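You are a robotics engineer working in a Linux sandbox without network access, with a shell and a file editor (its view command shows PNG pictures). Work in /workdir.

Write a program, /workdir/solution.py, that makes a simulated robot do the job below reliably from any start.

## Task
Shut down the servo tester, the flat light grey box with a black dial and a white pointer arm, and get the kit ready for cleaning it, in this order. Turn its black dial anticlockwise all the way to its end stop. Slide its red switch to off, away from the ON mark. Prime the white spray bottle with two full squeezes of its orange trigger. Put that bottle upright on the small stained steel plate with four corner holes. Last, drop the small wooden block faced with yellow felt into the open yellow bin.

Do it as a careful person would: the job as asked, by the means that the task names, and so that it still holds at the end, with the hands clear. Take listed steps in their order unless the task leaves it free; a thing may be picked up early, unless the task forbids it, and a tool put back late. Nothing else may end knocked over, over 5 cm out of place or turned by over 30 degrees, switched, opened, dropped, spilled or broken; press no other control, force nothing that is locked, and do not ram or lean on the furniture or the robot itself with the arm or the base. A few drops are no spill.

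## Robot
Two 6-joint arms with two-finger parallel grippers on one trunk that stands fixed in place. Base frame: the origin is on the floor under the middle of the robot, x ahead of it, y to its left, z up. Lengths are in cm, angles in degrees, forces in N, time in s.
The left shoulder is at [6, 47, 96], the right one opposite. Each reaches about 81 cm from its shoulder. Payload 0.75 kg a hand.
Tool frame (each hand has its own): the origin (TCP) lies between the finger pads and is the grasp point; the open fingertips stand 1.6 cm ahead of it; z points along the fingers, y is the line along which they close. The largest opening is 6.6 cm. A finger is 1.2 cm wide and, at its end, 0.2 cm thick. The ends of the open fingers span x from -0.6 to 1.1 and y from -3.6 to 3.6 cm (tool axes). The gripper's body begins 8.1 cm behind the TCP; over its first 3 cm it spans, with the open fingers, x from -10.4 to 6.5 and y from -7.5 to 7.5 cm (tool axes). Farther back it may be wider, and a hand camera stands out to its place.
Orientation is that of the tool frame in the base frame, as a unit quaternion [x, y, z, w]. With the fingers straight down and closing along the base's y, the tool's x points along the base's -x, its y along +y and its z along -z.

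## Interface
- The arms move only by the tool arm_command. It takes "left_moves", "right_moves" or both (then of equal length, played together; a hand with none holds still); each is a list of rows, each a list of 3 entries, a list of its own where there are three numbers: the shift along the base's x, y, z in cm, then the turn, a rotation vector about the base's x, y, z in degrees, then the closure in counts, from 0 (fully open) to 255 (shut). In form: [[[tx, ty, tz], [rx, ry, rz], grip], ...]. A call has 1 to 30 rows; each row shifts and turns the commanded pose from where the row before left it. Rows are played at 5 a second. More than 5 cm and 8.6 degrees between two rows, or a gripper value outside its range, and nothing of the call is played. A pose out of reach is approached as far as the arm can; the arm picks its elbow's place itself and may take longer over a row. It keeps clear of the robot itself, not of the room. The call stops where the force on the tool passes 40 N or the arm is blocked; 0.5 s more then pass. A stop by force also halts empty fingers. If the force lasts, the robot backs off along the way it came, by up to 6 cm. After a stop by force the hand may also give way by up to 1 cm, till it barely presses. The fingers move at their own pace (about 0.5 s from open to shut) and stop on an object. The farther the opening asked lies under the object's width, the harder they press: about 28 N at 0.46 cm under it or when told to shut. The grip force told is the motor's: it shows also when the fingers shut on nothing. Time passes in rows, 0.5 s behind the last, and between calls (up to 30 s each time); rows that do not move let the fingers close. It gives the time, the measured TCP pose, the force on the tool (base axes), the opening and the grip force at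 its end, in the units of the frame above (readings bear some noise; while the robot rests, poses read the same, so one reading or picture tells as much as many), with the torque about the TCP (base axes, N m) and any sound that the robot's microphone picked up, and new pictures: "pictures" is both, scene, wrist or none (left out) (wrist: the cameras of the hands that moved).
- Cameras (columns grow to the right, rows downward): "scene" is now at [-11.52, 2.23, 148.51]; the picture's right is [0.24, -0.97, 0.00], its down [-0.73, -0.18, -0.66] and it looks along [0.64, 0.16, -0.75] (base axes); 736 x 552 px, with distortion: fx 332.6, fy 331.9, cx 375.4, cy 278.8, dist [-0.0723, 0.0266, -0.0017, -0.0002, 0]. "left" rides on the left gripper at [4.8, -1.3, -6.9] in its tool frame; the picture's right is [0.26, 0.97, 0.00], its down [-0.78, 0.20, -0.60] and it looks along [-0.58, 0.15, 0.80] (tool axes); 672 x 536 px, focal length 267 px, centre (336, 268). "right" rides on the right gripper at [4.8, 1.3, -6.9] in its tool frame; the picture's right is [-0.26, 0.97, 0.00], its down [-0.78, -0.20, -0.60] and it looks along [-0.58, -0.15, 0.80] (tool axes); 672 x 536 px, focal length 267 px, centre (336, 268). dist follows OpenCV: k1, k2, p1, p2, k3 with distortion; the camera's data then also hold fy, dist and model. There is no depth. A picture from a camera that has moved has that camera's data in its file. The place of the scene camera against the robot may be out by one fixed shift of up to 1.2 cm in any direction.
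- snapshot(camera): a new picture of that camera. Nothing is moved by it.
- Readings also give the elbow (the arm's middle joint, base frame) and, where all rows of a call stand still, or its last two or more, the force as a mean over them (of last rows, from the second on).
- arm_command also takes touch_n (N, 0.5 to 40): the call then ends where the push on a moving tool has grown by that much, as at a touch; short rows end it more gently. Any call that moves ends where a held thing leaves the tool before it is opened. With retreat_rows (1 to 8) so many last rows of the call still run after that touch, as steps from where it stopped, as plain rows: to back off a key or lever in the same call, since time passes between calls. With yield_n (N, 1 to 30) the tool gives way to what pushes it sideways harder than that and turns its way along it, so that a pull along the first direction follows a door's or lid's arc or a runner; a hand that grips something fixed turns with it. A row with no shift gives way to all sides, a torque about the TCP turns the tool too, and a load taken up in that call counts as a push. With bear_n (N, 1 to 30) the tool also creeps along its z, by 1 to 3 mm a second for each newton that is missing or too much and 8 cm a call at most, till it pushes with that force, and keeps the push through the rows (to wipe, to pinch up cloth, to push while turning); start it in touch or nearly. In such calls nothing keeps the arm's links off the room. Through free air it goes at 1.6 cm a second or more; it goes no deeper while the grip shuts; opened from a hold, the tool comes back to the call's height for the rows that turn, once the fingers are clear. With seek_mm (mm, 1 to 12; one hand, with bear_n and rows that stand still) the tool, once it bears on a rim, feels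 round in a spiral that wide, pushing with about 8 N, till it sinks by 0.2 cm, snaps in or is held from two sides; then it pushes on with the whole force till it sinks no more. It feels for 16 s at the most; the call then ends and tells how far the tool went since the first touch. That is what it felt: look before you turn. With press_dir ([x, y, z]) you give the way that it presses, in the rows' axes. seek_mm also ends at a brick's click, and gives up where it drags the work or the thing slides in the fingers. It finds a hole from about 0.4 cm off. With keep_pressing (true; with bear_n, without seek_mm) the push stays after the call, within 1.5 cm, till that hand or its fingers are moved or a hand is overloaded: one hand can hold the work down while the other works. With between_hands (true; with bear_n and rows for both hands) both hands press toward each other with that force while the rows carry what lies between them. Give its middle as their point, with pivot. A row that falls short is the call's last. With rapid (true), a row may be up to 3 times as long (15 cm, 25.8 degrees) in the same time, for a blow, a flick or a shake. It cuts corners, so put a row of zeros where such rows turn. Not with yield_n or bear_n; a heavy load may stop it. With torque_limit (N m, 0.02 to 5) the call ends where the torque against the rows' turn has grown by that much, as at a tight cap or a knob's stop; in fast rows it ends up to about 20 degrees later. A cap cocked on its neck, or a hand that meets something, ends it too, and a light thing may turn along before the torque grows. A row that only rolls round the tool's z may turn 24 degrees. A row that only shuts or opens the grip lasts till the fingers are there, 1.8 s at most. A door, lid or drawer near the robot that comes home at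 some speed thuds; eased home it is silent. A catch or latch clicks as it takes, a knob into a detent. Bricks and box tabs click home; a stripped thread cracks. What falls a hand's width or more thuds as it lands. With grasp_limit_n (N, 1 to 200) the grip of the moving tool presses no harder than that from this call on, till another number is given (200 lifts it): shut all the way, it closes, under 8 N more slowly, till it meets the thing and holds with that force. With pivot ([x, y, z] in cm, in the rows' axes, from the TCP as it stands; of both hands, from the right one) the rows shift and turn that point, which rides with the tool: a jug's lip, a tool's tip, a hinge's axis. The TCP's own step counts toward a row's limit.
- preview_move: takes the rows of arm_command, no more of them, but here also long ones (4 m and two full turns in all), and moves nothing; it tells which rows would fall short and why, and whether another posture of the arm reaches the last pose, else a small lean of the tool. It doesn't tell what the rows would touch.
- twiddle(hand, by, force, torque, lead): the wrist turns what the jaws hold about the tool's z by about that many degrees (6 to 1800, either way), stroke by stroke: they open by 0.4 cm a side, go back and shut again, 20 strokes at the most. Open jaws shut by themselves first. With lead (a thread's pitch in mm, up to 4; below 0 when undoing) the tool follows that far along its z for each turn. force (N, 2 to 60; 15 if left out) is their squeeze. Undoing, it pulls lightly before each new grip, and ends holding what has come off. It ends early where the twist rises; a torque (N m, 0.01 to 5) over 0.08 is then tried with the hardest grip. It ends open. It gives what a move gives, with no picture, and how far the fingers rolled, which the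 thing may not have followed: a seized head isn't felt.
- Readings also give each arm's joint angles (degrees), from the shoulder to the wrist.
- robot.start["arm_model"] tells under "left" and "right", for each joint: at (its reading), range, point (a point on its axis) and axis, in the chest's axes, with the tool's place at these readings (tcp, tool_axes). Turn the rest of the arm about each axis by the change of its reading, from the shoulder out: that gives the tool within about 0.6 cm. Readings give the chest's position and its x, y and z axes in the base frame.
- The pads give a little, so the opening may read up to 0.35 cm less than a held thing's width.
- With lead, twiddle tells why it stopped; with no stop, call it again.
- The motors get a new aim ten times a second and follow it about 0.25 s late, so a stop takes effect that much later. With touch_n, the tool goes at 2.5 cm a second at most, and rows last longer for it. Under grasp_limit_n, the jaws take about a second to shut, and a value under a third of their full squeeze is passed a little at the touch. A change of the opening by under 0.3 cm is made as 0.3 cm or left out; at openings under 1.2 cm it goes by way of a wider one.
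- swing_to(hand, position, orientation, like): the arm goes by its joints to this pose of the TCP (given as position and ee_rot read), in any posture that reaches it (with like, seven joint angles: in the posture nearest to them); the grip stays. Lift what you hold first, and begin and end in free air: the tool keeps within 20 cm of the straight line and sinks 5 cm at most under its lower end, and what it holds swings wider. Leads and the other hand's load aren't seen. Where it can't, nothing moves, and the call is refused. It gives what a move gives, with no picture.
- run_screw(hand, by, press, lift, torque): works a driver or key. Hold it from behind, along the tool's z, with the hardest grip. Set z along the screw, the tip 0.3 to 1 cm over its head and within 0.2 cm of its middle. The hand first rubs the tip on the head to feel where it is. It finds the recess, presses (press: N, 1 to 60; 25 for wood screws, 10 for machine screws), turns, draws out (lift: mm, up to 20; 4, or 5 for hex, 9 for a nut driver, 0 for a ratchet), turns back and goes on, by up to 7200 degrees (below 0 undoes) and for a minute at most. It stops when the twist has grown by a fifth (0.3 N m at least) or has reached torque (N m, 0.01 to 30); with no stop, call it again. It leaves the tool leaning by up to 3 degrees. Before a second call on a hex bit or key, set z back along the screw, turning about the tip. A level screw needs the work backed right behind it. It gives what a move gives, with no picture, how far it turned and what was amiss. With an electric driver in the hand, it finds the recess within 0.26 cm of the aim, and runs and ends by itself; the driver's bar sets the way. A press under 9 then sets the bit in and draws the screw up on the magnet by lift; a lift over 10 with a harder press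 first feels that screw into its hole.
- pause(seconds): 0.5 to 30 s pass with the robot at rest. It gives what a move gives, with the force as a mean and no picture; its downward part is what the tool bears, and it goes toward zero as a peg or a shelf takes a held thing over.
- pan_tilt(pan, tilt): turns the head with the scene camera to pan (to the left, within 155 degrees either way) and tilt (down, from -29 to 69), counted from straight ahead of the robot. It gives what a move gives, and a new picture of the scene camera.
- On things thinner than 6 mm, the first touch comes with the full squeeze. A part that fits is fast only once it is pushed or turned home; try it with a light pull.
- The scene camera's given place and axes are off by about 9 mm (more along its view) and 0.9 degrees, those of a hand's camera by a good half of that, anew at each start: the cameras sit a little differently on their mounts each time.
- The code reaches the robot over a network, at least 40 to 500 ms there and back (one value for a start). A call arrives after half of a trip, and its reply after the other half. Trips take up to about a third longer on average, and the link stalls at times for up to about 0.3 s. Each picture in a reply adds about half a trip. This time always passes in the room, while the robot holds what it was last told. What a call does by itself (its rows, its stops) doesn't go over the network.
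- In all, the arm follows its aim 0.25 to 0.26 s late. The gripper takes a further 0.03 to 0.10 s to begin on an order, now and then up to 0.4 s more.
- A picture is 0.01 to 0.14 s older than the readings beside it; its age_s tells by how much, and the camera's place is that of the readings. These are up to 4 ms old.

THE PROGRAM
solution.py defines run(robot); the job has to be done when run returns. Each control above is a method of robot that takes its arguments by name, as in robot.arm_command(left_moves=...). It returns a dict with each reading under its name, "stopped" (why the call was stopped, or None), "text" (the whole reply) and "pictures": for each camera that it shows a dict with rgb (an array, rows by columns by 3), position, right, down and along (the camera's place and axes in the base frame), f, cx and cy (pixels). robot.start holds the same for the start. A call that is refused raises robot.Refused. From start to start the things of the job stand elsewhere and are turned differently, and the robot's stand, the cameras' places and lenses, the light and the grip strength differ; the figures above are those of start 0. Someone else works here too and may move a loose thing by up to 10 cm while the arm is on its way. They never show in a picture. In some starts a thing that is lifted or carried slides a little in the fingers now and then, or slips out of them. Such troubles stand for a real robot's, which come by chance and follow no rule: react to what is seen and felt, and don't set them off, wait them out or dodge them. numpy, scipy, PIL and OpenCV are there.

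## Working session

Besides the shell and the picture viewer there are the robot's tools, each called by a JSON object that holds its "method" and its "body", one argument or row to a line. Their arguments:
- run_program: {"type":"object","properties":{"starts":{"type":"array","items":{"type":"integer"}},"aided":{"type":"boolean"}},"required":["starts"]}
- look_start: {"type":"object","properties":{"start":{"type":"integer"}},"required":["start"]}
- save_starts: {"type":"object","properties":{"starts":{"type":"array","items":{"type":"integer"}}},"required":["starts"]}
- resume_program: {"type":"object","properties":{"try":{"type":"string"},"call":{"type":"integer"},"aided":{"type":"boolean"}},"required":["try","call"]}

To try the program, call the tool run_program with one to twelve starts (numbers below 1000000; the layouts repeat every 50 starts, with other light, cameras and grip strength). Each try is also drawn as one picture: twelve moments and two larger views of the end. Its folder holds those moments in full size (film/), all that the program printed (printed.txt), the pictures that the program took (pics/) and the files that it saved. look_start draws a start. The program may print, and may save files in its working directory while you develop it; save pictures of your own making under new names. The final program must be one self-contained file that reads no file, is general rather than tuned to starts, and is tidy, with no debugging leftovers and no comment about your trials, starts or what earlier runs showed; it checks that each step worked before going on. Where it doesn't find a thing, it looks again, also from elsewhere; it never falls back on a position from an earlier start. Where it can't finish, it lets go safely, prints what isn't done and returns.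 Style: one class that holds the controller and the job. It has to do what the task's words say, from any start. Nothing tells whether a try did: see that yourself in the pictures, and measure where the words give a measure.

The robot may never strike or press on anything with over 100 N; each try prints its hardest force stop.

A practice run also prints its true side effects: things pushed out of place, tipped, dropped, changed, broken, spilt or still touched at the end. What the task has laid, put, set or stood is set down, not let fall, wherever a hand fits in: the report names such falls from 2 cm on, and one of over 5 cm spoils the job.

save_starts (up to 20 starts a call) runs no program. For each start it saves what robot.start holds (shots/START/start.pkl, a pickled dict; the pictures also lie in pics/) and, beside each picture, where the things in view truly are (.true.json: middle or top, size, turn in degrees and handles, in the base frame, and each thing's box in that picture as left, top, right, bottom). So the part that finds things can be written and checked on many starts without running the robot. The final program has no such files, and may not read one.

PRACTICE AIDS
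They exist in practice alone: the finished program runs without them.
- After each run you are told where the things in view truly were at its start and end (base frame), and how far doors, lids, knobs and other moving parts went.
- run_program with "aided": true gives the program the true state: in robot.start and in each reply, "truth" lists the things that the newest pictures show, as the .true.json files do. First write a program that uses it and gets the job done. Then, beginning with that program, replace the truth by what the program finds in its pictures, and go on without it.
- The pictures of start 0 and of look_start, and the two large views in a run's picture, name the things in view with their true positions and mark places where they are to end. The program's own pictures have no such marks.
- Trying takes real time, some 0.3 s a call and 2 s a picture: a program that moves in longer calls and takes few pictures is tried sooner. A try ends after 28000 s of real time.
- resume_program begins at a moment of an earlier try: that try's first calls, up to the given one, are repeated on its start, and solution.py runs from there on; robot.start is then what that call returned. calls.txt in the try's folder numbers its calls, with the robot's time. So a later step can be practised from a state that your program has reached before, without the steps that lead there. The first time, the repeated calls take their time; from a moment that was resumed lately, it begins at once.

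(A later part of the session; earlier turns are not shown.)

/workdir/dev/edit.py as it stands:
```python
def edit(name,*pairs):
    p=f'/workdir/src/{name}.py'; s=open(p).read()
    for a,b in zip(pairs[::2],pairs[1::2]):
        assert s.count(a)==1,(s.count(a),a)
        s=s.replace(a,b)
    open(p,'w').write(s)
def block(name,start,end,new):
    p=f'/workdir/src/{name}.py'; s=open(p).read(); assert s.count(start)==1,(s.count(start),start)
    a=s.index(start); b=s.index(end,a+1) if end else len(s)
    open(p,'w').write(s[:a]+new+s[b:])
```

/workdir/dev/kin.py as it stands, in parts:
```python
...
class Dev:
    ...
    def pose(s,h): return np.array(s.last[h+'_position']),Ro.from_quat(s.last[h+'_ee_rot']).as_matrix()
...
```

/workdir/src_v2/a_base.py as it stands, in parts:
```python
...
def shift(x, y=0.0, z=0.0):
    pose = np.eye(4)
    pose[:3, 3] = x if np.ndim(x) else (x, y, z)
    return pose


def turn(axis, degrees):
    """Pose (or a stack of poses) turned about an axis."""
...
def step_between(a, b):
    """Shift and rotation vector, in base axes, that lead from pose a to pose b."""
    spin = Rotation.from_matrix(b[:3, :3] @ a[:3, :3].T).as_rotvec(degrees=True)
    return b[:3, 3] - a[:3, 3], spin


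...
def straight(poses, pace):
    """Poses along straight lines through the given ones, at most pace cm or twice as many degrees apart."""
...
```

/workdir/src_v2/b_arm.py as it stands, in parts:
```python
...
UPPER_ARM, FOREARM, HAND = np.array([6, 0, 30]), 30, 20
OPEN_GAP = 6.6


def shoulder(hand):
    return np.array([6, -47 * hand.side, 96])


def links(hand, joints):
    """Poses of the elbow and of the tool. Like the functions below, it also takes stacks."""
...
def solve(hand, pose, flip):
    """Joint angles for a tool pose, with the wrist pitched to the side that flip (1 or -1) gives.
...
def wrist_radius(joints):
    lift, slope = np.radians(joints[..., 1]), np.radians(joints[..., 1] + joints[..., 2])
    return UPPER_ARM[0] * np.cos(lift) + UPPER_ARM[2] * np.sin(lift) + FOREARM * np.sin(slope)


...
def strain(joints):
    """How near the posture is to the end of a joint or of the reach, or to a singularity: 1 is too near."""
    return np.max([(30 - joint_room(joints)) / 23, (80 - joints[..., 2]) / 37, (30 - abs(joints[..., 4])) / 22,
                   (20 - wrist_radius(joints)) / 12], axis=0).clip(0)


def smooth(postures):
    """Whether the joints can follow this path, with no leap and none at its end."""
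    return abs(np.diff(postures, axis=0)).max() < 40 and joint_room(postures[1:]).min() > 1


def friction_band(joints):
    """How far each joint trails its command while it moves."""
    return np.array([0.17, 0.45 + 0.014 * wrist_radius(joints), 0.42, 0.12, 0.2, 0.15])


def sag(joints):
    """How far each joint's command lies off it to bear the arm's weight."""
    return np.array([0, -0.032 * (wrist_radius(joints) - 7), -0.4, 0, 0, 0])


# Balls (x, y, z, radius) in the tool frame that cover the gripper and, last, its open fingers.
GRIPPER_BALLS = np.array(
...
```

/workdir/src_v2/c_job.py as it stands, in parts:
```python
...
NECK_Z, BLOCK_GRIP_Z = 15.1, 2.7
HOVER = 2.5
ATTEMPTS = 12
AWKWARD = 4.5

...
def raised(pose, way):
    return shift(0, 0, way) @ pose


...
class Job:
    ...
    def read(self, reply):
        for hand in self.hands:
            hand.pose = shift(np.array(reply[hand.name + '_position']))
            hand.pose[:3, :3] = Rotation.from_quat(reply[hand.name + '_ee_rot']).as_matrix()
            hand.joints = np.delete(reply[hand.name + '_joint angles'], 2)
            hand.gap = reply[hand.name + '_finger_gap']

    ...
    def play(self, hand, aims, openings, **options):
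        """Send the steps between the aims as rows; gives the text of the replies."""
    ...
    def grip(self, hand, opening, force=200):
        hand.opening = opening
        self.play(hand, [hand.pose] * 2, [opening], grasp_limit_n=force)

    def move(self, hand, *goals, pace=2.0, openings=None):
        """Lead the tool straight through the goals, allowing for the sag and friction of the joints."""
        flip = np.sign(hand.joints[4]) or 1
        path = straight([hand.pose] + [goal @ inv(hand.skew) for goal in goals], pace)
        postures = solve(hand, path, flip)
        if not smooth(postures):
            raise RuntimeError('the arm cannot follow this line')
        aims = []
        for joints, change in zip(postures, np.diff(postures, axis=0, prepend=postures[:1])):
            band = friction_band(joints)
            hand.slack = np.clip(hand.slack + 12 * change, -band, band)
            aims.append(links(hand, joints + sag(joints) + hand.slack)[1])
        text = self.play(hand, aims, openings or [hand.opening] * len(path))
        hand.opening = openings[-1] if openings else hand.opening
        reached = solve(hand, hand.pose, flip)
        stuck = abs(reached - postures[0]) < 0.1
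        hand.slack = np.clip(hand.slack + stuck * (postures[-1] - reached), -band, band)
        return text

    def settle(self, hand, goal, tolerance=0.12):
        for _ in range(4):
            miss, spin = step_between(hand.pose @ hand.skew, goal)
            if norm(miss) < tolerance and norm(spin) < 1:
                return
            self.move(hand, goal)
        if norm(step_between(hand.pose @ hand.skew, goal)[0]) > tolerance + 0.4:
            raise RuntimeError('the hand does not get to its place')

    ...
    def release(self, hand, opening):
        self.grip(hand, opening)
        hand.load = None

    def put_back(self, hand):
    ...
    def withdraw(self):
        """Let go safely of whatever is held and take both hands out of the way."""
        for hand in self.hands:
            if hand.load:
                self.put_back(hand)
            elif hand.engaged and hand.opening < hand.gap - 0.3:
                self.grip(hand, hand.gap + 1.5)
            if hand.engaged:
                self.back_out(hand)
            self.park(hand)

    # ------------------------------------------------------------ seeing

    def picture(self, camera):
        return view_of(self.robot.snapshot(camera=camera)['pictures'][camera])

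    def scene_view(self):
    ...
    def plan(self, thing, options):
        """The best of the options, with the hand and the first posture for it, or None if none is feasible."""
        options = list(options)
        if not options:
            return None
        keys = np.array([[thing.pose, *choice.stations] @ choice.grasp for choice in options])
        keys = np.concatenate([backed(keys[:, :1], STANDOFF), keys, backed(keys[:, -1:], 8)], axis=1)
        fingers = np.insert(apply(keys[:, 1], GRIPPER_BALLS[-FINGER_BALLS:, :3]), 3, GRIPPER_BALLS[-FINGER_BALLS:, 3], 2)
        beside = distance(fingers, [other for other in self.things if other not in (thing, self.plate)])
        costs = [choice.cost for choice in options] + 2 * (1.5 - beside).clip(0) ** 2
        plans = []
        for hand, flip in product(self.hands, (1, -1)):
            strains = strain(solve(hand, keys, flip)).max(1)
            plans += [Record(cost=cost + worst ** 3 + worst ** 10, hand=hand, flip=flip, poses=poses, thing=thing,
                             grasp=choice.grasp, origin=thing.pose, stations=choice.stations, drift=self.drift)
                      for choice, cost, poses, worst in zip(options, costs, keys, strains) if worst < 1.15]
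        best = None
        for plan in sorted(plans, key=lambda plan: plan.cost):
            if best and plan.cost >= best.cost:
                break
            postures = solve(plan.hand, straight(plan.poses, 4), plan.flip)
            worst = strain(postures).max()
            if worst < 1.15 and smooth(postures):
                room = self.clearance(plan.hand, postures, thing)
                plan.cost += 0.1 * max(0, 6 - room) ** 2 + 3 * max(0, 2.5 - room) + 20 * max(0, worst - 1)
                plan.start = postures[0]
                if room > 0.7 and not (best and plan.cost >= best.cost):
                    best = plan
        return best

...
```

```bash
cd /workdir && python - <<'E'
import sys; sys.path.insert(0,'dev')
from edit import *
edit('b_arm','''def friction_band(joints):''','''def in_turns(postures):
    """The path with shoulder and elbow moving in turns wherever the stretched arm draws in.

    Under a load, the friction of both together would be taken for a force that stops the arm.
    """
    path = [postures[0]]
    for a, b in pairwise(postures):
        if a[2] < 80 and b[1] < a[1] and b[2] > a[2]:
            for start, end in pairwise(np.linspace(a, b, int((a[1] - b[1]) / 1.5) + 2)):
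                corner = (start + end) / 2
                corner[1:3] = end[1], start[2]
                path += [(start + corner) / 2, corner, (corner + end) / 2, end]
        else:
            path.append(b)
    return np.array(path)


def friction_band(joints):''')
block('c_job','        aims = []\n        for joints, change','        hand.opening = openings[-1]','''        if hand.load:
            postures = in_turns(postures)
        aims = [links(hand, postures[0] + sag(postures[0]) + hand.slack)[1]]
        for before, joints in pairwise(postures):
            band = friction_band(joints)
            hand.slack = np.clip(hand.slack + 12 * (joints - before), -band, band) * (joints != before)
            aims.append(links(hand, joints + sag(joints) + hand.slack)[1])
        try:
            text = self.play(hand, aims, openings or [hand.opening] * len(aims))
        except RuntimeError:
            hand.slack = band * (0, 1, 1, 0, 0, 0)
            raise
''')
E
cat > dev/exp.py <<'E'

np.set_printoptions(linewidth=200, suppress=True, precision=1)
class X(Job):
    def __init__(s, robot):
        s.robot = robot
        s.hands = [Record(name=name, side=side, opening=0, slack=np.zeros(6), skew=np.eye(4), load=True) for name, side in (('right', 1), ('left', -1))]
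        s.read(robot.start)
    def call(s, control, **k):
        r = control(**k); s.read(r)
        print('    ', len(k['left_moves']), 'rows', r['left_position'], r['left_force'], s.hands[1].joints, r['stopped'])
        if r['stopped']: raise RuntimeError
        return r

def run(robot):
    j = X(robot); h = j.hands[1]
    print(h.pose[:3, 3], h.joints)
    h.slack = friction_band(h.joints) * (0, -1, 1, 0, 0, 0)
    p0 = raised(h.pose, 1)
    out = p0[:3, 3] - shoulder(h); out[2] = 0; out /= norm(out)
    for goal in (p0, shift(-2 * out) @ p0, shift(-10 * out) @ p0, shift(1.5 * out) @ p0, shift(-12 * out) @ p0):
        try: j.move(h, goal, pace=1.5)
        except RuntimeError: print('stop')
        print('miss', step_between(goal, h.pose)[0], 'joints', h.joints - solve(h, goal, np.sign(h.joints[4])))
E
cat src/a_base.py src/b_arm.py src/c_job.py dev/exp.py > solution.py
```

```text
(no output)
```

{"method": "resume_program", "body": {
  "try": "019_start9",
  "call": 135,
  "aided": true
}}

```text
start 9: the program ran to its end; ended at 204 s after 5 calls; force stops 3, the hardest at 40 N; side effects: spray is still touched; spray does not stay where it was left; picture: runs/024_start9/film.png
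truly, at the start (base frame, cm): servo dial middle [57.4, -26.1, 94.3], turned to 80.0 degrees (shut 0.0, open 120.0); servo tester switch middle [55.6, -22.6, 93.8], slid to 1.0 (shut 0.0, open 1.0); flux remover bottle middle [56.2, -6.4, 101.2], turned 173.0 degrees; steel plate middle [59.5, 14.4, 90.2], turned -90.0 degrees; felt block middle [50.7, 20.6, 91.8], turned 96.0 degrees; parts bin middle [55.5, 35.4, 92.6], turned 24.0 degrees; sanding block middle [54.0, 56.0, 91.5], turned -85.0 degrees; vice screw bar middle [38.6, 77.0, 94.6], turned to 0.0 degrees (shut 0.0, open 200.0); vice jaw middle [46.1, 77.0, 97.0], slid to 0.0 (shut 0.0, open 8.0); wire brush middle [51.5, -82.0, 92.0], turned -88.0 degrees
truly, at the end (base frame, cm): servo dial middle [57.0, -26.1, 94.3], turned to 0.0 degrees (shut 0.0, open 120.0); servo tester switch middle [53.9, -22.8, 93.8], slid to 0.0 (shut 0.0, open 1.0); flux remover bottle middle [57.6, -8.4, 102.7], turned 172.0 degrees; steel plate middle [59.5, 14.4, 90.2], turned -90.0 degrees; felt block middle [50.1, 25.7, 91.8], turned 176.0 degrees; parts bin middle [55.5, 35.4, 92.6], turned 24.0 degrees; sweep key middle [54.3, -29.4, 93.4], slid to -0.0 (shut 0.0, open 0.2); servo tester middle [57.9, -30.0, 92.7], turned -86.0 degrees; servo horn middle [58.4, -33.6, 95.8], turned to -60.0 degrees (shut -70.0, open 70.0); screwdriver middle [80.6, -12.3, 90.6], turned -119.0 degrees; screwdriver middle [77.3, -29.8, 91.0], turned -145.0 degrees; drive gear middle [75.5, 20.0, 90.7], turned -90.0 degrees; right board plug middle [93.7, -13.8, 100.1], turned -90.0 degrees; left board plug middle [94.5, -10.5, 100.4], turned -90.0 degrees; test key middle [72.9, -41.0, 93.0], slid to -0.0 (shut 0.0, open 0.2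); controller tray middle [94.4, -14.2, 94.9], turned -90.0 degrees
truly, parts that move: servo dial turns from 0 (shut) to 120 (open) degrees: 80 at the start, 0 to 80 on the way, 0 at the end; servo tester switch slides from 0 (shut) to 10 (open) mm: 10 at the start, 0 to 10 on the way, 0 at the end; vice screw bar turns from 0 (shut) to 200 (open) degrees: 0 at the start, 0 to 0 on the way, 0 at the end; vice jaw slides from 0 (shut) to 80 (open) mm: 0 at the start, 0 to 0 on the way, 0 at the end; sweep key slides from 0 (shut) to 2 (open) mm: -0 at the start, -0 to -0 on the way, -0 at the end; servo horn turns from -70 (shut) to 70 (open) degrees: -60 at the start, -60 to -60 on the way, -60 at the end; test key slides from 0 (shut) to 2 (open) mm: -0 at the start, -0 to -0 on the way, -0 at the end
[ 55.8  -6.9 107.9] [ 56.   47.3  47.6  91.1 -33.7 -86.1]
     1 rows [55.83, -6.83, 108.81] [2.1, 0.1, -14.1] [ 56.   47.3  46.   92.7 -34.2 -88.2] None
miss [ 0.  0. -0.] joints [ 0.   0.5 -0.4 -0.8 -0.4  0.7]
     20 rows [55.34, -7.1, 107.22] [-14.4, 21.4, -5.8] [ 56.4  47.2  48.3  92.2 -33.8 -86.5] stopped in row 8 (left hand): the force on the tool passed its limit at 40 N (the readings are from after the stop); the commanded pose is now the measured one
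stop
miss [ 0.9 -1.7 -1.6] joints [ 0.1  6.  -8.5  5.8  0.3 -6.2]
     30 rows [55.3, -7.04, 106.56] [-2.5, 3.1, -0.4] [ 56.4  47.1  49.6  90.2 -33.8 -83.9] stopped in row 7 (left hand): the force on the tool passed its limit at 40 N (the readings are from after the stop); the commanded pose is now the measured one
stop
miss [ 6.3 -7.5 -2.3] joints [ -1.4  22.6 -36.   19.5   4.3 -23.4]
     2 rows [56.9, -7.89, 108.87] [-17.4, 26.0, -4.1] [ 55.6  52.7  35.3 101.2 -34.2 -98.2] None
miss [0.1 0.1 0. ] joints [-0.1  0.3 -0.5  0.3 -0.  -0.4]
     30 rows [56.45, -8.18, 106.82] [3.2, -4.1, -0.3] [ 56.1  52.7  38.5  98.9 -34.1 -94.7] stopped in row 11 (left hand): the force on the tool passed its limit at 40 N (the readings are from after the stop); the commanded pose is now the measured one
stop
miss [  8.8 -10.1  -2. ] joints [ -2.2  31.7 -52.8  30.3   5.1 -37.2]
```

```bash
cd /workdir && cat > dev/exp.py <<'E'

np.set_printoptions(linewidth=200, suppress=True, precision=2)
def jac(h, q):
    p = links(h, q)[1]
    return np.array([np.r_[m / 100, np.radians(r)] / np.radians(.01) for m, r in (step_between(p, links(h, q + .01 * e)[1]) for e in np.eye(6))])
class X(Job):
    def __init__(s, robot):
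        s.robot = robot
        s.hands = [Record(name=name, side=side, opening=0, slack=np.zeros(6), skew=np.eye(4), load=True) for name, side in (('right', 1), ('left', -1))]
        s.read(robot.start); s.tell(robot.start)
    def tell(s, r):
        h = s.hands[1]
        print('    z', r['left_position'][2], 'F', r['left_force'], 'q', h.joints[1:3], 'tau', jac(h, h.joints) @ np.r_[r['left_force'], r['left_torque']], r['stopped'] and r['stopped'][:16])
    def call(s, control, **k):
        r = control(**k); s.read(r); s.tell(r)
        if r['stopped']: raise RuntimeError
        return r

def run(robot):
    j = X(robot); h = j.hands[1]
    q = h.joints + sag(h.joints)
    print(np.linalg.inv(jac(h, h.joints))[:3].T.round(1))
    for ds, de in [(-.5, 0)] * 4 + [(.5, 0)] * 4 + [(0, .3)] * 5 + [(0, 1)] * 2 + [(0, -.3)] * 4 + [(-.6, 0)] * 6:
        q2 = q + (0, ds, de, 0, 0, 0)
        print(ds, de, end='')
        try: j.play(h, [links(h, q)[1], links(h, q2)[1]], [0])
        except RuntimeError: break
        q = q2
E
cat src/a_base.py src/b_arm.py src/c_job.py dev/exp.py > solution.py
```

```text
(no output)
```

{"method": "resume_program", "body": {
  "try": "019_start9",
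  "call": 135
}}

```text
start 9: the program ran to its end; ended at 200 s after 5 calls; force stops 1, the hardest at 40 N; side effects: spray is still touched; spray does not stay where it was left; picture: runs/025_start9/film.png
truly, at the start (base frame, cm): servo dial middle [57.4, -26.1, 94.3], turned to 80.0 degrees (shut 0.0, open 120.0); servo tester switch middle [55.6, -22.6, 93.8], slid to 1.0 (shut 0.0, open 1.0); flux remover bottle middle [56.2, -6.4, 101.2], turned 173.0 degrees; steel plate middle [59.5, 14.4, 90.2], turned -90.0 degrees; felt block middle [50.7, 20.6, 91.8], turned 96.0 degrees; parts bin middle [55.5, 35.4, 92.6], turned 24.0 degrees; sanding block middle [54.0, 56.0, 91.5], turned -85.0 degrees; vice screw bar middle [38.6, 77.0, 94.6], turned to 0.0 degrees (shut 0.0, open 200.0); vice jaw middle [46.1, 77.0, 97.0], slid to 0.0 (shut 0.0, open 8.0); wire brush middle [51.5, -82.0, 92.0], turned -88.0 degrees
truly, at the end (base frame, cm): servo dial middle [57.0, -26.1, 94.3], turned to 0.0 degrees (shut 0.0, open 120.0); servo tester switch middle [53.9, -22.8, 93.8], slid to 0.0 (shut 0.0, open 1.0); flux remover bottle middle [56.9, -7.1, 104.2], turned 172.0 degrees; steel plate middle [59.5, 14.4, 90.2], turned -90.0 degrees; felt block middle [50.1, 25.7, 91.8], turned 176.0 degrees; parts bin middle [55.5, 35.4, 92.6], turned 24.0 degrees; sweep key middle [54.3, -29.4, 93.4], slid to -0.0 (shut 0.0, open 0.2); servo tester middle [57.9, -30.0, 92.7], turned -86.0 degrees; servo horn middle [58.4, -33.6, 95.8], turned to -60.0 degrees (shut -70.0, open 70.0); screwdriver middle [80.6, -12.3, 90.6], turned -119.0 degrees; screwdriver middle [77.3, -29.8, 91.0], turned -145.0 degrees; drive gear middle [75.5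, 20.0, 90.7], turned -90.0 degrees; right board plug middle [93.7, -13.8, 100.1], turned -90.0 degrees; left board plug middle [94.5, -10.5, 100.4], turned -90.0 degrees; test key middle [72.9, -41.0, 93.0], slid to -0.0 (shut 0.0, open 0.2); controller tray middle [94.4, -14.2, 94.9], turned -90.0 degrees
truly, parts that move: servo dial turns from 0 (shut) to 120 (open) degrees: 80 at the start, 0 to 80 on the way, 0 at the end; servo tester switch slides from 0 (shut) to 10 (open) mm: 10 at the start, 0 to 10 on the way, 0 at the end; vice screw bar turns from 0 (shut) to 200 (open) degrees: 0 at the start, 0 to 0 on the way, 0 at the end; vice jaw slides from 0 (shut) to 80 (open) mm: 0 at the start, 0 to 0 on the way, 0 at the end; sweep key slides from 0 (shut) to 2 (open) mm: -0 at the start, -0 to -0 on the way, -0 at the end; servo horn turns from -70 (shut) to 70 (open) degrees: -60 at the start, -60 to -60 on the way, -60 at the end; test key slides from 0 (shut) to 2 (open) mm: -0 at the start, -0 to -0 on the way, -0 at the end
    z 107.86 F [18.9, -26.4, -7.6] q [47.3 47.6] tau [3.37 9.34 2.18 0.71 3.94 0.14] None
[[-1.5 -1.  -0. ]
 [ 3.1 -4.6 -0.5]
 [-5.8  8.5 -2.5]
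 [ 3.9 -6.   4.4]
 [ 1.4  1.1 -0.1]
 [-4.9  7.1 -5.3]]
-0.5 0    z 107.85 F [14.2, -20.3, -11.5] q [47.2 47.6] tau [ 2.53 11.3   4.35  0.98  2.83 -0.06] None
-0.5 0    z 107.92 F [8.6, -10.8, -13.8] q [47.2 47.6] tau [ 0.96 11.68  5.88  1.47  1.66  0.03] None
-0.5 0    z 107.94 F [16.1, -22.4, -13.6] q [47.2 47.6] tau [ 2.58 13.15  5.19  1.38  3.13  0.1 ] None
-0.5 0    z 108.01 F [8.7, -11.4, -17.4] q [47.1 47.5] tau [ 1.07 14.35  7.52  1.72  1.62 -0.07] None
0.5 0    z 108.19 F [-0.7, 1.8, -1.3] q [47.1 47.5] tau [-0.51  0.76  0.72 -0.   -0.28 -0.16] stopped in row 1
```

```bash
cd /workdir && python - <<'E'
import sys; sys.path.insert(0,'dev')
from edit import *
block('b_arm','def in_turns(','def friction_band(','''def zigzag(postures):
    """The path with up and down strokes wherever the stretched arm draws in.

    There, under a load, the friction of a rising upper arm and that of a falling forearm add up
    to what is taken for a force and stops the arm. When both rise or both fall, they cancel.
    """
    path, turning = [postures[0]], np.array([0, 0.4, 0.15, 0, 0, 0])
    for a, b in pairwise(postures):
        if a[2] < 80 and b[1] < a[1] and b[2] > a[2]:
            for start, end in pairwise(np.linspace(a, b, int((a[1] - b[1]) / 3.5) + 2)):
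                top = (start + end) / 2
                top[1:3] = end[1], start[2]
                path += [*np.linspace(start - turning, top - 2 * turning, 3), *np.linspace(top - turning, end, 3)]
        else:
            path.append(b)
    return np.array(path)


''')
edit('c_job','in_turns(postures)','zigzag(postures)',' * (joints != before)','')
E
cat > dev/exp.py <<'E'

np.set_printoptions(linewidth=200, suppress=True, precision=1)
class X(Job):
    def __init__(s, robot):
        s.robot = robot
        s.hands = [Record(name=name, side=side, opening=0, slack=np.zeros(6), skew=np.eye(4), load=True) for name, side in (('right', 1), ('left', -1))]
        s.read(robot.start)
    def call(s, control, **k):
        r = control(**k); s.read(r)
        print('    ', len(k['left_moves']), 'rows', r['left_position'], r['left_force'], s.hands[1].joints[1:3], r['stopped'] and r['stopped'][:18])
        if r['stopped']: raise RuntimeError
        return r

def run(robot):
    j = X(robot); h = j.hands[1]
    h.slack = friction_band(h.joints) * (0, -1, 1, 0, 0, 0)
    p0 = raised(h.pose, 1)
    out = p0[:3, 3] - shoulder(h); out[2] = 0; out /= norm(out)
    for d in (0, -2, -10, 1.5, -12, 0, -10, 0, -10):
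        goal = shift(d * out) @ p0
        try: j.move(h, goal, pace=1.5)
        except RuntimeError: print('stop')
        print(d, 'miss', step_between(goal, h.pose)[0], 'joints', h.joints - solve(h, goal, np.sign(h.joints[4])))
E
cat src/a_base.py src/b_arm.py src/c_job.py dev/exp.py > solution.py
```

```text
(no output)
```

{"method": "resume_program", "body": {
  "try": "019_start9",
  "call": 135
}}

```text
start 9: the program ran to its end; ended at 212 s after 9 calls; force stops 7, the hardest at 40 N; side effects: spray is still touched; spray does not stay where it was left; picture: runs/026_start9/film.png
truly, at the start (base frame, cm): servo dial middle [57.4, -26.1, 94.3], turned to 80.0 degrees (shut 0.0, open 120.0); servo tester switch middle [55.6, -22.6, 93.8], slid to 1.0 (shut 0.0, open 1.0); flux remover bottle middle [56.2, -6.4, 101.2], turned 173.0 degrees; steel plate middle [59.5, 14.4, 90.2], turned -90.0 degrees; felt block middle [50.7, 20.6, 91.8], turned 96.0 degrees; parts bin middle [55.5, 35.4, 92.6], turned 24.0 degrees; sanding block middle [54.0, 56.0, 91.5], turned -85.0 degrees; vice screw bar middle [38.6, 77.0, 94.6], turned to 0.0 degrees (shut 0.0, open 200.0); vice jaw middle [46.1, 77.0, 97.0], slid to 0.0 (shut 0.0, open 8.0); wire brush middle [51.5, -82.0, 92.0], turned -88.0 degrees
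truly, at the end (base frame, cm): servo dial middle [57.0, -26.1, 94.3], turned to 0.0 degrees (shut 0.0, open 120.0); servo tester switch middle [53.9, -22.8, 93.8], slid to 0.0 (shut 0.0, open 1.0); flux remover bottle middle [57.6, -9.0, 105.1], turned 172.0 degrees; steel plate middle [59.5, 14.4, 90.2], turned -90.0 degrees; felt block middle [50.1, 25.7, 91.8], turned 176.0 degrees; parts bin middle [55.5, 35.4, 92.6], turned 24.0 degrees; sweep key middle [54.3, -29.4, 93.4], slid to -0.0 (shut 0.0, open 0.2); servo tester middle [57.9, -30.0, 92.7], turned -86.0 degrees; servo horn middle [58.4, -33.6, 95.8], turned to -60.0 degrees (shut -70.0, open 70.0); screwdriver middle [77.3, -29.8, 91.0], turned -145.0 degrees; drive gear middle [75.5, 20.0, 90.7], turned -90.0 degrees; left board plug middle [94.5, -10.5, 100.4], turned -90.0 degrees; test key middle [72.9, -41.0, 93.0], slid to -0.0 (shut 0.0, open 0.2); controller tray middle [94.4, -14.2, 94.9], turned -90.0 degrees; fuse tester middle [76.0, -41.0, 91.6], turned -90.0 degrees; power lead middle [98.0, -15.8, 102.5]
truly, parts that move: servo dial turns from 0 (shut) to 120 (open) degrees: 80 at the start, 0 to 80 on the way, 0 at the end; servo tester switch slides from 0 (shut) to 10 (open) mm: 10 at the start, 0 to 10 on the way, 0 at the end; vice screw bar turns from 0 (shut) to 200 (open) degrees: 0 at the start, 0 to 0 on the way, 0 at the end; vice jaw slides from 0 (shut) to 80 (open) mm: 0 at the start, 0 to 0 on the way, 0 at the end; sweep key slides from 0 (shut) to 2 (open) mm: -0 at the start, -0 to -0 on the way, -0 at the end; servo horn turns from -70 (shut) to 70 (open) degrees: -60 at the start, -60 to -60 on the way, -60 at the end; test key slides from 0 (shut) to 2 (open) mm: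 -0 at the start, -0 to -0 on the way, -0 at the end
     1 rows [55.84, -6.83, 108.99] [1.1, 1.1, -14.0] [47.3 45.7] None
0 miss [0.1 0.  0.1] joints [ 0.   0.5 -0.7 -0.5 -0.4  0.4]
     12 rows [55.53, -7.17, 109.53] [-14.8, 23.4, -6.5] [47.2 45.2] stopped in row 6 (
stop
-2 miss [ 1.1 -1.8  0.7] joints [  0.    6.  -11.6   6.3   0.1  -6.8]
     30 rows [55.41, -7.12, 108.08] [-5.0, 6.3, -1.8] [47.1 47.9] stopped in row 11 
stop
-10 miss [ 6.4 -7.6 -0.8] joints [ -1.4  22.6 -37.7  19.1   4.2 -22.8]
     2 rows [56.92, -7.84, 109.1] [-16.9, 25.4, -4.0] [52.6 35.3] None
1.5 miss [0.1 0.1 0.2] joints [-0.1  0.2 -0.5  0.1  0.1  0. ]
     30 rows [56.42, -8.23, 107.5] [-0.6, 1.7, -0.9] [52.6 37.8] stopped in row 10 
stop
-12 miss [  8.8 -10.2  -1.4] joints [ -2.2  31.6 -53.5  30.2   5.2 -36.7]
     12 rows [56.58, -8.19, 107.67] [-14.3, 22.9, -5.1] [52.6 37.7] stopped in row 5 (
stop
0 miss [ 0.8 -1.3 -1.2] joints [ 0.   5.8 -8.7  4.8 -0.  -4.3]
     30 rows [56.52, -8.29, 109.24] [-14.5, 23.1, -5.2] [52.6 35.8] stopped in row 5 (
stop
-10 miss [ 7.5 -8.8  0.4] joints [ -1.8  28.1 -49.8  27.3   4.4 -32.1]
     12 rows [56.62, -8.23, 110.31] [-14.0, 21.1, -4.6] [52.6 34.3] stopped in row 5 (
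stop
0 miss [ 0.8 -1.4  1.5] joints [ -0.1   5.8 -12.1   5.3   0.1  -4.2]
     30 rows [56.36, -8.47, 109.07] [0.7, -1.6, -0.2] [52.5 36.5] stopped in row 10 
stop
-10 miss [ 7.4 -9.   0.2] joints [ -1.7  28.  -49.1  25.9   4.7 -29.3]
```

```bash
cd /workdir && cat > dev/exp.py <<'E'

np.set_printoptions(linewidth=200, suppress=True, precision=1)
def jac(h, q):
    p = links(h, q)[1]
    return np.array([np.r_[m / 100, np.radians(r)] / np.radians(.01) for m, r in (step_between(p, links(h, q + .01 * e)[1]) for e in np.eye(6))])
class X(Job):
    def __init__(s, robot):
        s.robot = robot
        s.hands = [Record(name=name, side=side, opening=0, slack=np.zeros(6), skew=np.eye(4), load=True) for name, side in (('right', 1), ('left', -1))]
        s.read(robot.start); s.tell(robot.start)
    def tell(s, r):
        h = s.hands[1]; F = np.array(r['left_force'])
        print(' z', r['left_position'][2], 'Fr %.0f Fz %.0f' % (F[:2] @ (.56, -.83), F[2]), 'q', h.joints[1:3], 'tau', (jac(h, h.joints) @ np.r_[F, 0, 0, 0])[1:3], r['stopped'] and r['stopped'][:16] or '')
    def call(s, control, **k):
        r = control(**k); s.read(r); s.tell(r)
        if r['stopped']: raise RuntimeError
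        return r

def run(robot):
    j = X(robot); h = j.hands[1]
    q = q0 = h.joints + 0
    for ds, de in [(0, -1)] + [(-.7, -.15)] * 8 + [(.7, .15)] * 10 + [(-.7, -.15)] * 8:
        q2 = q + (0, ds, de, 0, 0, 0)
        print((q2 - q0)[1:3], end='')
        try: j.play(h, [links(h, q)[1]] + [links(h, q2)[1]] * 5, [0] * 5)
        except RuntimeError: break
        q = q2
E
cat src/a_base.py src/b_arm.py src/c_job.py dev/exp.py > solution.py
```

```text
(no output)
```

{"method": "resume_program", "body": {
  "try": "019_start9",
  "call": 135
}}

```text
start 9: the program ran to its end; ended at 209 s after 8 calls; force stops 1, the hardest at 40 N; side effects: spray is still touched; spray does not stay where it was left; picture: runs/027_start9/film.png
truly, at the start (base frame, cm): servo dial middle [57.4, -26.1, 94.3], turned to 80.0 degrees (shut 0.0, open 120.0); servo tester switch middle [55.6, -22.6, 93.8], slid to 1.0 (shut 0.0, open 1.0); flux remover bottle middle [56.2, -6.4, 101.2], turned 173.0 degrees; steel plate middle [59.5, 14.4, 90.2], turned -90.0 degrees; felt block middle [50.7, 20.6, 91.8], turned 96.0 degrees; parts bin middle [55.5, 35.4, 92.6], turned 24.0 degrees; sanding block middle [54.0, 56.0, 91.5], turned -85.0 degrees; vice screw bar middle [38.6, 77.0, 94.6], turned to 0.0 degrees (shut 0.0, open 200.0); vice jaw middle [46.1, 77.0, 97.0], slid to 0.0 (shut 0.0, open 8.0); wire brush middle [51.5, -82.0, 92.0], turned -88.0 degrees
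truly, at the end (base frame, cm): servo dial middle [57.0, -26.1, 94.3], turned to 0.0 degrees (shut 0.0, open 120.0); servo tester switch middle [53.9, -22.8, 93.8], slid to 0.0 (shut 0.0, open 1.0); flux remover bottle middle [57.1, -7.4, 108.6], turned 173.0 degrees; steel plate middle [59.5, 14.4, 90.2], turned -90.0 degrees; felt block middle [50.1, 25.7, 91.8], turned 176.0 degrees; parts bin middle [55.5, 35.4, 92.6], turned 24.0 degrees; sweep key middle [54.3, -29.4, 93.4], slid to -0.0 (shut 0.0, open 0.2); servo tester middle [57.9, -30.0, 92.7], turned -86.0 degrees; servo horn middle [58.4, -33.6, 95.8], turned to -60.0 degrees (shut -70.0, open 70.0); screwdriver middle [77.3, -29.8, 91.0], turned -145.0 degrees; drive gear middle [75.5, 20.0, 90.7], turned -90.0 degrees; right board plug middle [93.7, -13.8, 100.1], turned -90.0 degrees; left board plug middle [94.5, -10.5, 100.4], turned -90.0 degrees; test key middle [72.9, -41.0, 93.0], slid to -0.0 (shut 0.0, open 0.2); controller tray middle [94.4, -14.2, 94.9], turned -90.0 degrees; power lead middle [98.0, -15.8, 102.5]
truly, parts that move: servo dial turns from 0 (shut) to 120 (open) degrees: 80 at the start, 0 to 80 on the way, 0 at the end; servo tester switch slides from 0 (shut) to 10 (open) mm: 10 at the start, 0 to 10 on the way, 0 at the end; vice screw bar turns from 0 (shut) to 200 (open) degrees: 0 at the start, 0 to 0 on the way, 0 at the end; vice jaw slides from 0 (shut) to 80 (open) mm: 0 at the start, 0 to 0 on the way, 0 at the end; sweep key slides from 0 (shut) to 2 (open) mm: -0 at the start, -0 to -0 on the way, -0 at the end; servo horn turns from -70 (shut) to 70 (open) degrees: -60 at the start, -60 to -60 on the way, -60 at the end; test key slides from 0 (shut) to 2 (open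) mm: -0 at the start, -0 to -0 on the way, -0 at the end
 z 107.86 Fr 32 Fz -8 q [47.3 47.6] tau [9.3 2.2] 
[ 0. -1.] z 108.48 Fr -2 Fz -13 q [47.2 46.9] tau [9.3 6.1] 
[-0.7 -1.1] z 109.2 Fr 8 Fz -12 q [47.2 46. ] tau [9.5 5.2] 
[-1.4 -1.3] z 109.74 Fr 5 Fz -14 q [47.1 45.3] tau [10.8  6.4] 
[-2.1 -1.4] z 110.23 Fr 9 Fz -16 q [47.  44.6] tau [12.7  7.2] 
[-2.8 -1.6] z 110.46 Fr 17 Fz -16 q [47.  44.5] tau [14.2  7.3] 
[-3.5 -1.7] z 111.16 Fr 19 Fz -16 q [46.9 43.7] tau [14.8  7.5] 
[-4.2 -1.9] z 111.88 Fr 21 Fz -17 q [46.8 42.8] tau [15.7  7.9] 
[-4.9 -2. ] z 112.51 Fr 1 Fz -1 q [46.8 41.9] tau [0.9 0.5] stopped in row 4
```

```bash
cd /workdir && python - <<'E'
s=open('dev/exp.py').read()
a=s.index('def run(robot)')
s=s[:a]+'''def run(robot):
    j = X(robot); h = j.hands[1]
    j.play(h, [h.pose] * 4, [6.6] * 3)
    j.play(h, [h.pose, backed(h.pose, 4)], [6.6])
    j.play(h, [h.pose, raised(h.pose, 9)], [6.6])
    j.play(h, [h.pose, raised(h.pose, -2)], [6.6])
    q = q0 = h.joints + 0
    for ds, de in [(1, .4)] * 2 + [(-1, -.15)] * 10 + [(1, .15)] * 8:
        q2 = q + (0, ds, de, 0, 0, 0)
        print((q2 - q0)[1:3], end='')
        try: j.play(h, [links(h, q)[1]] + [links(h, q2)[1]] * 4, [6.6] * 4)
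        except RuntimeError: break
        q = q2
def backed(pose, way):
    return pose @ shift(0, 0, -way)
'''
open('dev/exp.py','w').write(s)
E
cat src/a_base.py src/b_arm.py src/c_job.py dev/exp.py > solution.py
```

```text
(no output)
```

{"method": "resume_program", "body": {
  "try": "019_start9",
  "call": 135
}}

```text
start 9: the program ran to its end; ended at 232 s after 24 calls; force stops 0; side effects: none; picture: runs/028_start9/film.png
truly, at the start (base frame, cm): servo dial middle [57.4, -26.1, 94.3], turned to 80.0 degrees (shut 0.0, open 120.0); servo tester switch middle [55.6, -22.6, 93.8], slid to 1.0 (shut 0.0, open 1.0); flux remover bottle middle [56.2, -6.4, 101.2], turned 173.0 degrees; steel plate middle [59.5, 14.4, 90.2], turned -90.0 degrees; felt block middle [50.7, 20.6, 91.8], turned 96.0 degrees; parts bin middle [55.5, 35.4, 92.6], turned 24.0 degrees; sanding block middle [54.0, 56.0, 91.5], turned -85.0 degrees; vice screw bar middle [38.6, 77.0, 94.6], turned to 0.0 degrees (shut 0.0, open 200.0); vice jaw middle [46.1, 77.0, 97.0], slid to 0.0 (shut 0.0, open 8.0); wire brush middle [51.5, -82.0, 92.0], turned -88.0 degrees
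truly, at the end (base frame, cm): servo dial middle [57.0, -26.1, 94.3], turned to 0.0 degrees (shut 0.0, open 120.0); servo tester switch middle [53.9, -22.8, 93.8], slid to 0.0 (shut 0.0, open 1.0); flux remover bottle middle [56.9, -6.4, 101.2], turned 170.0 degrees; steel plate middle [59.5, 14.4, 90.2], turned -90.0 degrees; felt block middle [50.1, 25.7, 91.8], turned 176.0 degrees; parts bin middle [55.5, 35.4, 92.6], turned 24.0 degrees; sweep key middle [54.3, -29.4, 93.4], slid to -0.0 (shut 0.0, open 0.2); servo horn middle [58.4, -33.6, 95.8], turned to -60.0 degrees (shut -70.0, open 70.0); servo tester middle [57.9, -30.0, 92.7], turned -86.0 degrees; screwdriver middle [80.6, -12.3, 90.6], turned -119.0 degrees
truly, parts that move: servo dial turns from 0 (shut) to 120 (open) degrees: 80 at the start, 0 to 80 on the way, 0 at the end; servo tester switch slides from 0 (shut) to 10 (open) mm: 10 at the start, 0 to 10 on the way, 0 at the end; vice screw bar turns from 0 (shut) to 200 (open) degrees: 0 at the start, 0 to 0 on the way, 0 at the end; vice jaw slides from 0 (shut) to 80 (open) mm: 0 at the start, 0 to 0 on the way, 0 at the end; sweep key slides from 0 (shut) to 2 (open) mm: -0 at the start, -0 to -0 on the way, -0 at the end; servo horn turns from -70 (shut) to 70 (open) degrees: -60 at the start, -60 to -60 on the way, -60 at the end; test key slides from 0 (shut) to 2 (open) mm: -0 at the start, -0 to -0 on the way, -0 at the end
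 z 107.86 Fr 32 Fz -8 q [47.3 47.6] tau [9.3 2.2] 
 z 109.51 Fr 25 Fz -4 q [46.  47.7] tau [6.1 1. ] 
 z 110.44 Fr 25 Fz -1 q [37.5 61.6] tau [ 4.  -1.1] 
 z 119.57 Fr -4 Fz -7 q [37.  45.1] tau [3.6 3. ] 
 z 117.46 Fr 29 Fz 3 q [36.9 49.2] tau [ 4.  -1.1] 
[1.  0.4] z 116.54 Fr 10 Fz -0 q [36.8 50.9] tau [2.3 0.1] 
[2.  0.8] z 116.2 Fr 12 Fz 4 q [36.8 51.3] tau [-0.5 -2. ] 
[1.  0.6] z 116.21 Fr -8 Fz -7 q [36.8 51.1] tau [2.9 3.1] 
[0.  0.5] z 116.79 Fr -3 Fz -8 q [36.8 50.2] tau [5.2 3.9] 
[-1.   0.4] z 117.66 Fr 5 Fz -6 q [36.1 50.2] tau [5.6 3. ] 
[-2.   0.2] z 118.92 Fr 4 Fz -6 q [35.3 50. ] tau [5.1 2.9] 
[-3.   0.1] z 120.44 Fr 8 Fz -4 q [34.7 48.8] tau [4.9 2.3] 
[-4.  -0.1] z 121.75 Fr 12 Fz -4 q [34. 48.] tau [5.7 2.3] 
[-5.  -0.2] z 123.1 Fr 10 Fz -4 q [33.1 47.6] tau [5.4 2.3] 
[-6.  -0.4] z 124.31 Fr 3 Fz -7 q [32.4 47.1] tau [5.6 3.4] 
[-7.  -0.5] z 125.71 Fr 3 Fz -7 q [31.5 46.5] tau [5.5 3.3] 
[-8.  -0.7] z 127.03 Fr 3 Fz -7 q [30.7 45.7] tau [5.4 3.4] 
[-7.  -0.5] z 127.35 Fr -10 Fz -7 q [30.7 45.4] tau [1.6 2.4] 
[-6.  -0.4] z 126.92 Fr 11 Fz 6 q [30.7 46.3] tau [-0.4 -1.8] 
[-5.  -0.2] z 126.42 Fr -10 Fz -1 q [30.7 47. ] tau [-2.6 -0.4] 
[-4.  -0.1] z 125.34 Fr -5 Fz 3 q [31.1 47.9] tau [-3.4 -1.6] 
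[-3.   0.1] z 124.27 Fr 0 Fz 4 q [31.7 48.5] tau [-2.3 -1.6] 
[-2.   0.2] z 122.71 Fr 1 Fz 5 q [32.8 48.8] tau [-2.9 -2.1] 
[-1.   0.4] z 121.43 Fr 1 Fz 5 q [33.5 49.5] tau [-3.1 -2.2] 
[0.  0.5] z 120.12 Fr 1 Fz 6 q [34.1 50.3] tau [-3.9 -2.9]
```

```bash
cd /workdir && python - <<'E'
import sys; sys.path.insert(0,'dev')
from edit import *
block('b_arm','def zigzag(','# Balls (x, y','''def leads(joints, weight):
    """How far each joint's command must lie off it to turn it back and to turn it on, with a weight (N) in hand."""
    radius = wrist_radius(joints)
    load = weight * np.array([0, (radius + 17) / 220, 0.09, 0, 0, 0])
    sag = np.array([0, 0.032 * (radius - 7), 0.4, 0, 0, 0]) + load
    friction = np.array([0.17, 0.45 + 0.015 * radius, 0.42, 0.12, 0.2, 0.15]) + load / 4
    return -sag - friction, -sag + friction


def spare_shoulder(hand, path, flip):
    """The path, bent outward so that an upper arm that has come down far does not have to rise again.

    With a heavy load it would take a torque that is read as a force and stops the arm.
    """
    joints = solve(hand, path, flip)
    lowest = np.maximum.accumulate(joints[:, 1])
    spared = np.c_[joints[:, 0], np.where(lowest > EASY_LIFT, lowest, joints[:, 1]), joints[:, 2:]]
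    wrist, elbow = path[:, :3, 3] - HAND * path[:, :3, 2], links(hand, spared)[0][:, :3, 3]
    level = np.sqrt((FOREARM ** 2 - (elbow - wrist)[:, 2] ** 2).clip(0))
    outward = turn('z', hand.side * joints[:, 0])[:, :3, 0]
    bent = path.copy()
    bent[:, :3, 3] += outward * (level + ((elbow - wrist) * outward).sum(1))[:, None]
    return bent


''')
edit('b_arm','OPEN_GAP = 6.6\n','OPEN_GAP = 6.6\nEASY_LIFT = 12\n')
block('c_job','    def move(self','    def settle(self','''    def course(self, hand, goals, pace):
        """The postures that take the tool straight through the goals, as far as a heavy load allows."""
        flip = np.sign(hand.joints[4]) or 1
        path = straight([hand.pose] + [goal @ inv(hand.skew) for goal in goals], pace)
        return solve(hand, spare_shoulder(hand, path, flip) if hand.weight else path, flip)

    def move(self, hand, *goals, pace=2.0, openings=None):
        """Lead the tool through the goals, allowing for the sag and friction of the joints."""
        postures = self.course(hand, goals, pace)
        if not smooth(postures):
            raise RuntimeError('the arm cannot follow this line')
        aims = [links(hand, postures[0] + hand.lead)[1]]
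        for before, joints in pairwise(postures):
            low, high = leads(joints, hand.weight)
            hand.lead = np.clip(hand.lead + 12 * (joints - before), low, high)
            aims.append(links(hand, joints + hand.lead)[1])
        try:
            text = self.play(hand, aims, openings or [hand.opening] * len(aims))
        except RuntimeError:
            hand.lead = np.clip(0, *leads(hand.joints, hand.weight))
            raise
        hand.opening = openings[-1] if openings else hand.opening
        reached = solve(hand, hand.pose, np.sign(postures[-1, 4]))
        stuck = abs(reached - postures[0]) < 0.1
        hand.lead = np.clip(hand.lead + stuck * (postures[-1] - reached), low, high)
        return text

''')
edit('c_job','''        band = friction_band(joints)
        hand.slack = np.clip(joints - hand.joints - sag(joints), -band, band)
''','''        hand.lead = np.clip(joints - hand.joints, *leads(joints, 0))
''',
'slack=np.zeros(6), skew=np.eye(4),\n                             mount_score=0.0, load=None,','lead=np.zeros(6), skew=np.eye(4),\n                             mount_score=0.0, load=None, weight=0,',
'''        self.grip(hand, opening)
        hand.load = None
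''','''        self.grip(hand, opening)
        hand.load, hand.weight = None, 0
''',
'''            strains = strain(solve(hand, keys, flip)).max(1)
            plans += [Record(cost=cost + worst ** 3 + worst ** 10, hand=hand, flip=flip, poses=poses, thing=thing,
                             grasp=choice.grasp, origin=thing.pose, stations=choice.stations, drift=self.drift)
                      for choice, cost, poses, worst in zip(options, costs, keys, strains) if worst < 1.15]
''','''            postures = solve(hand, keys, flip)
            worst = strain(postures).max(1)
            first, last = postures[:, 1, 1], postures[:, -2, 1]
            rise = (first - last + 1.5).clip(0) * (heavy & (first > EASY_LIFT - 2))
            total = costs + worst ** 2 + worst ** 3 + worst ** 10 + rise ** 2 / 2
            plans += [Record(cost=total[i], hand=hand, flip=flip, poses=keys[i], thing=thing, origin=thing.pose,
                             grasp=options[i].grasp, stations=options[i].stations, drift=self.drift)
                      for i in np.flatnonzero((worst < 1.15) & (rise < 3))]
''',
'''        plans = []
        for hand, flip''','''        plans, heavy = [], thing is self.bottle and bool(options[0].stations)
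        for hand, flip''',
'HOVER = 2.5\n','HOVER = 2.5\nBOTTLE_WEIGHT = 7\n')
E
grep -n "slack\|friction_band\|sag(" src/*.py
```

```text
(no output)
```

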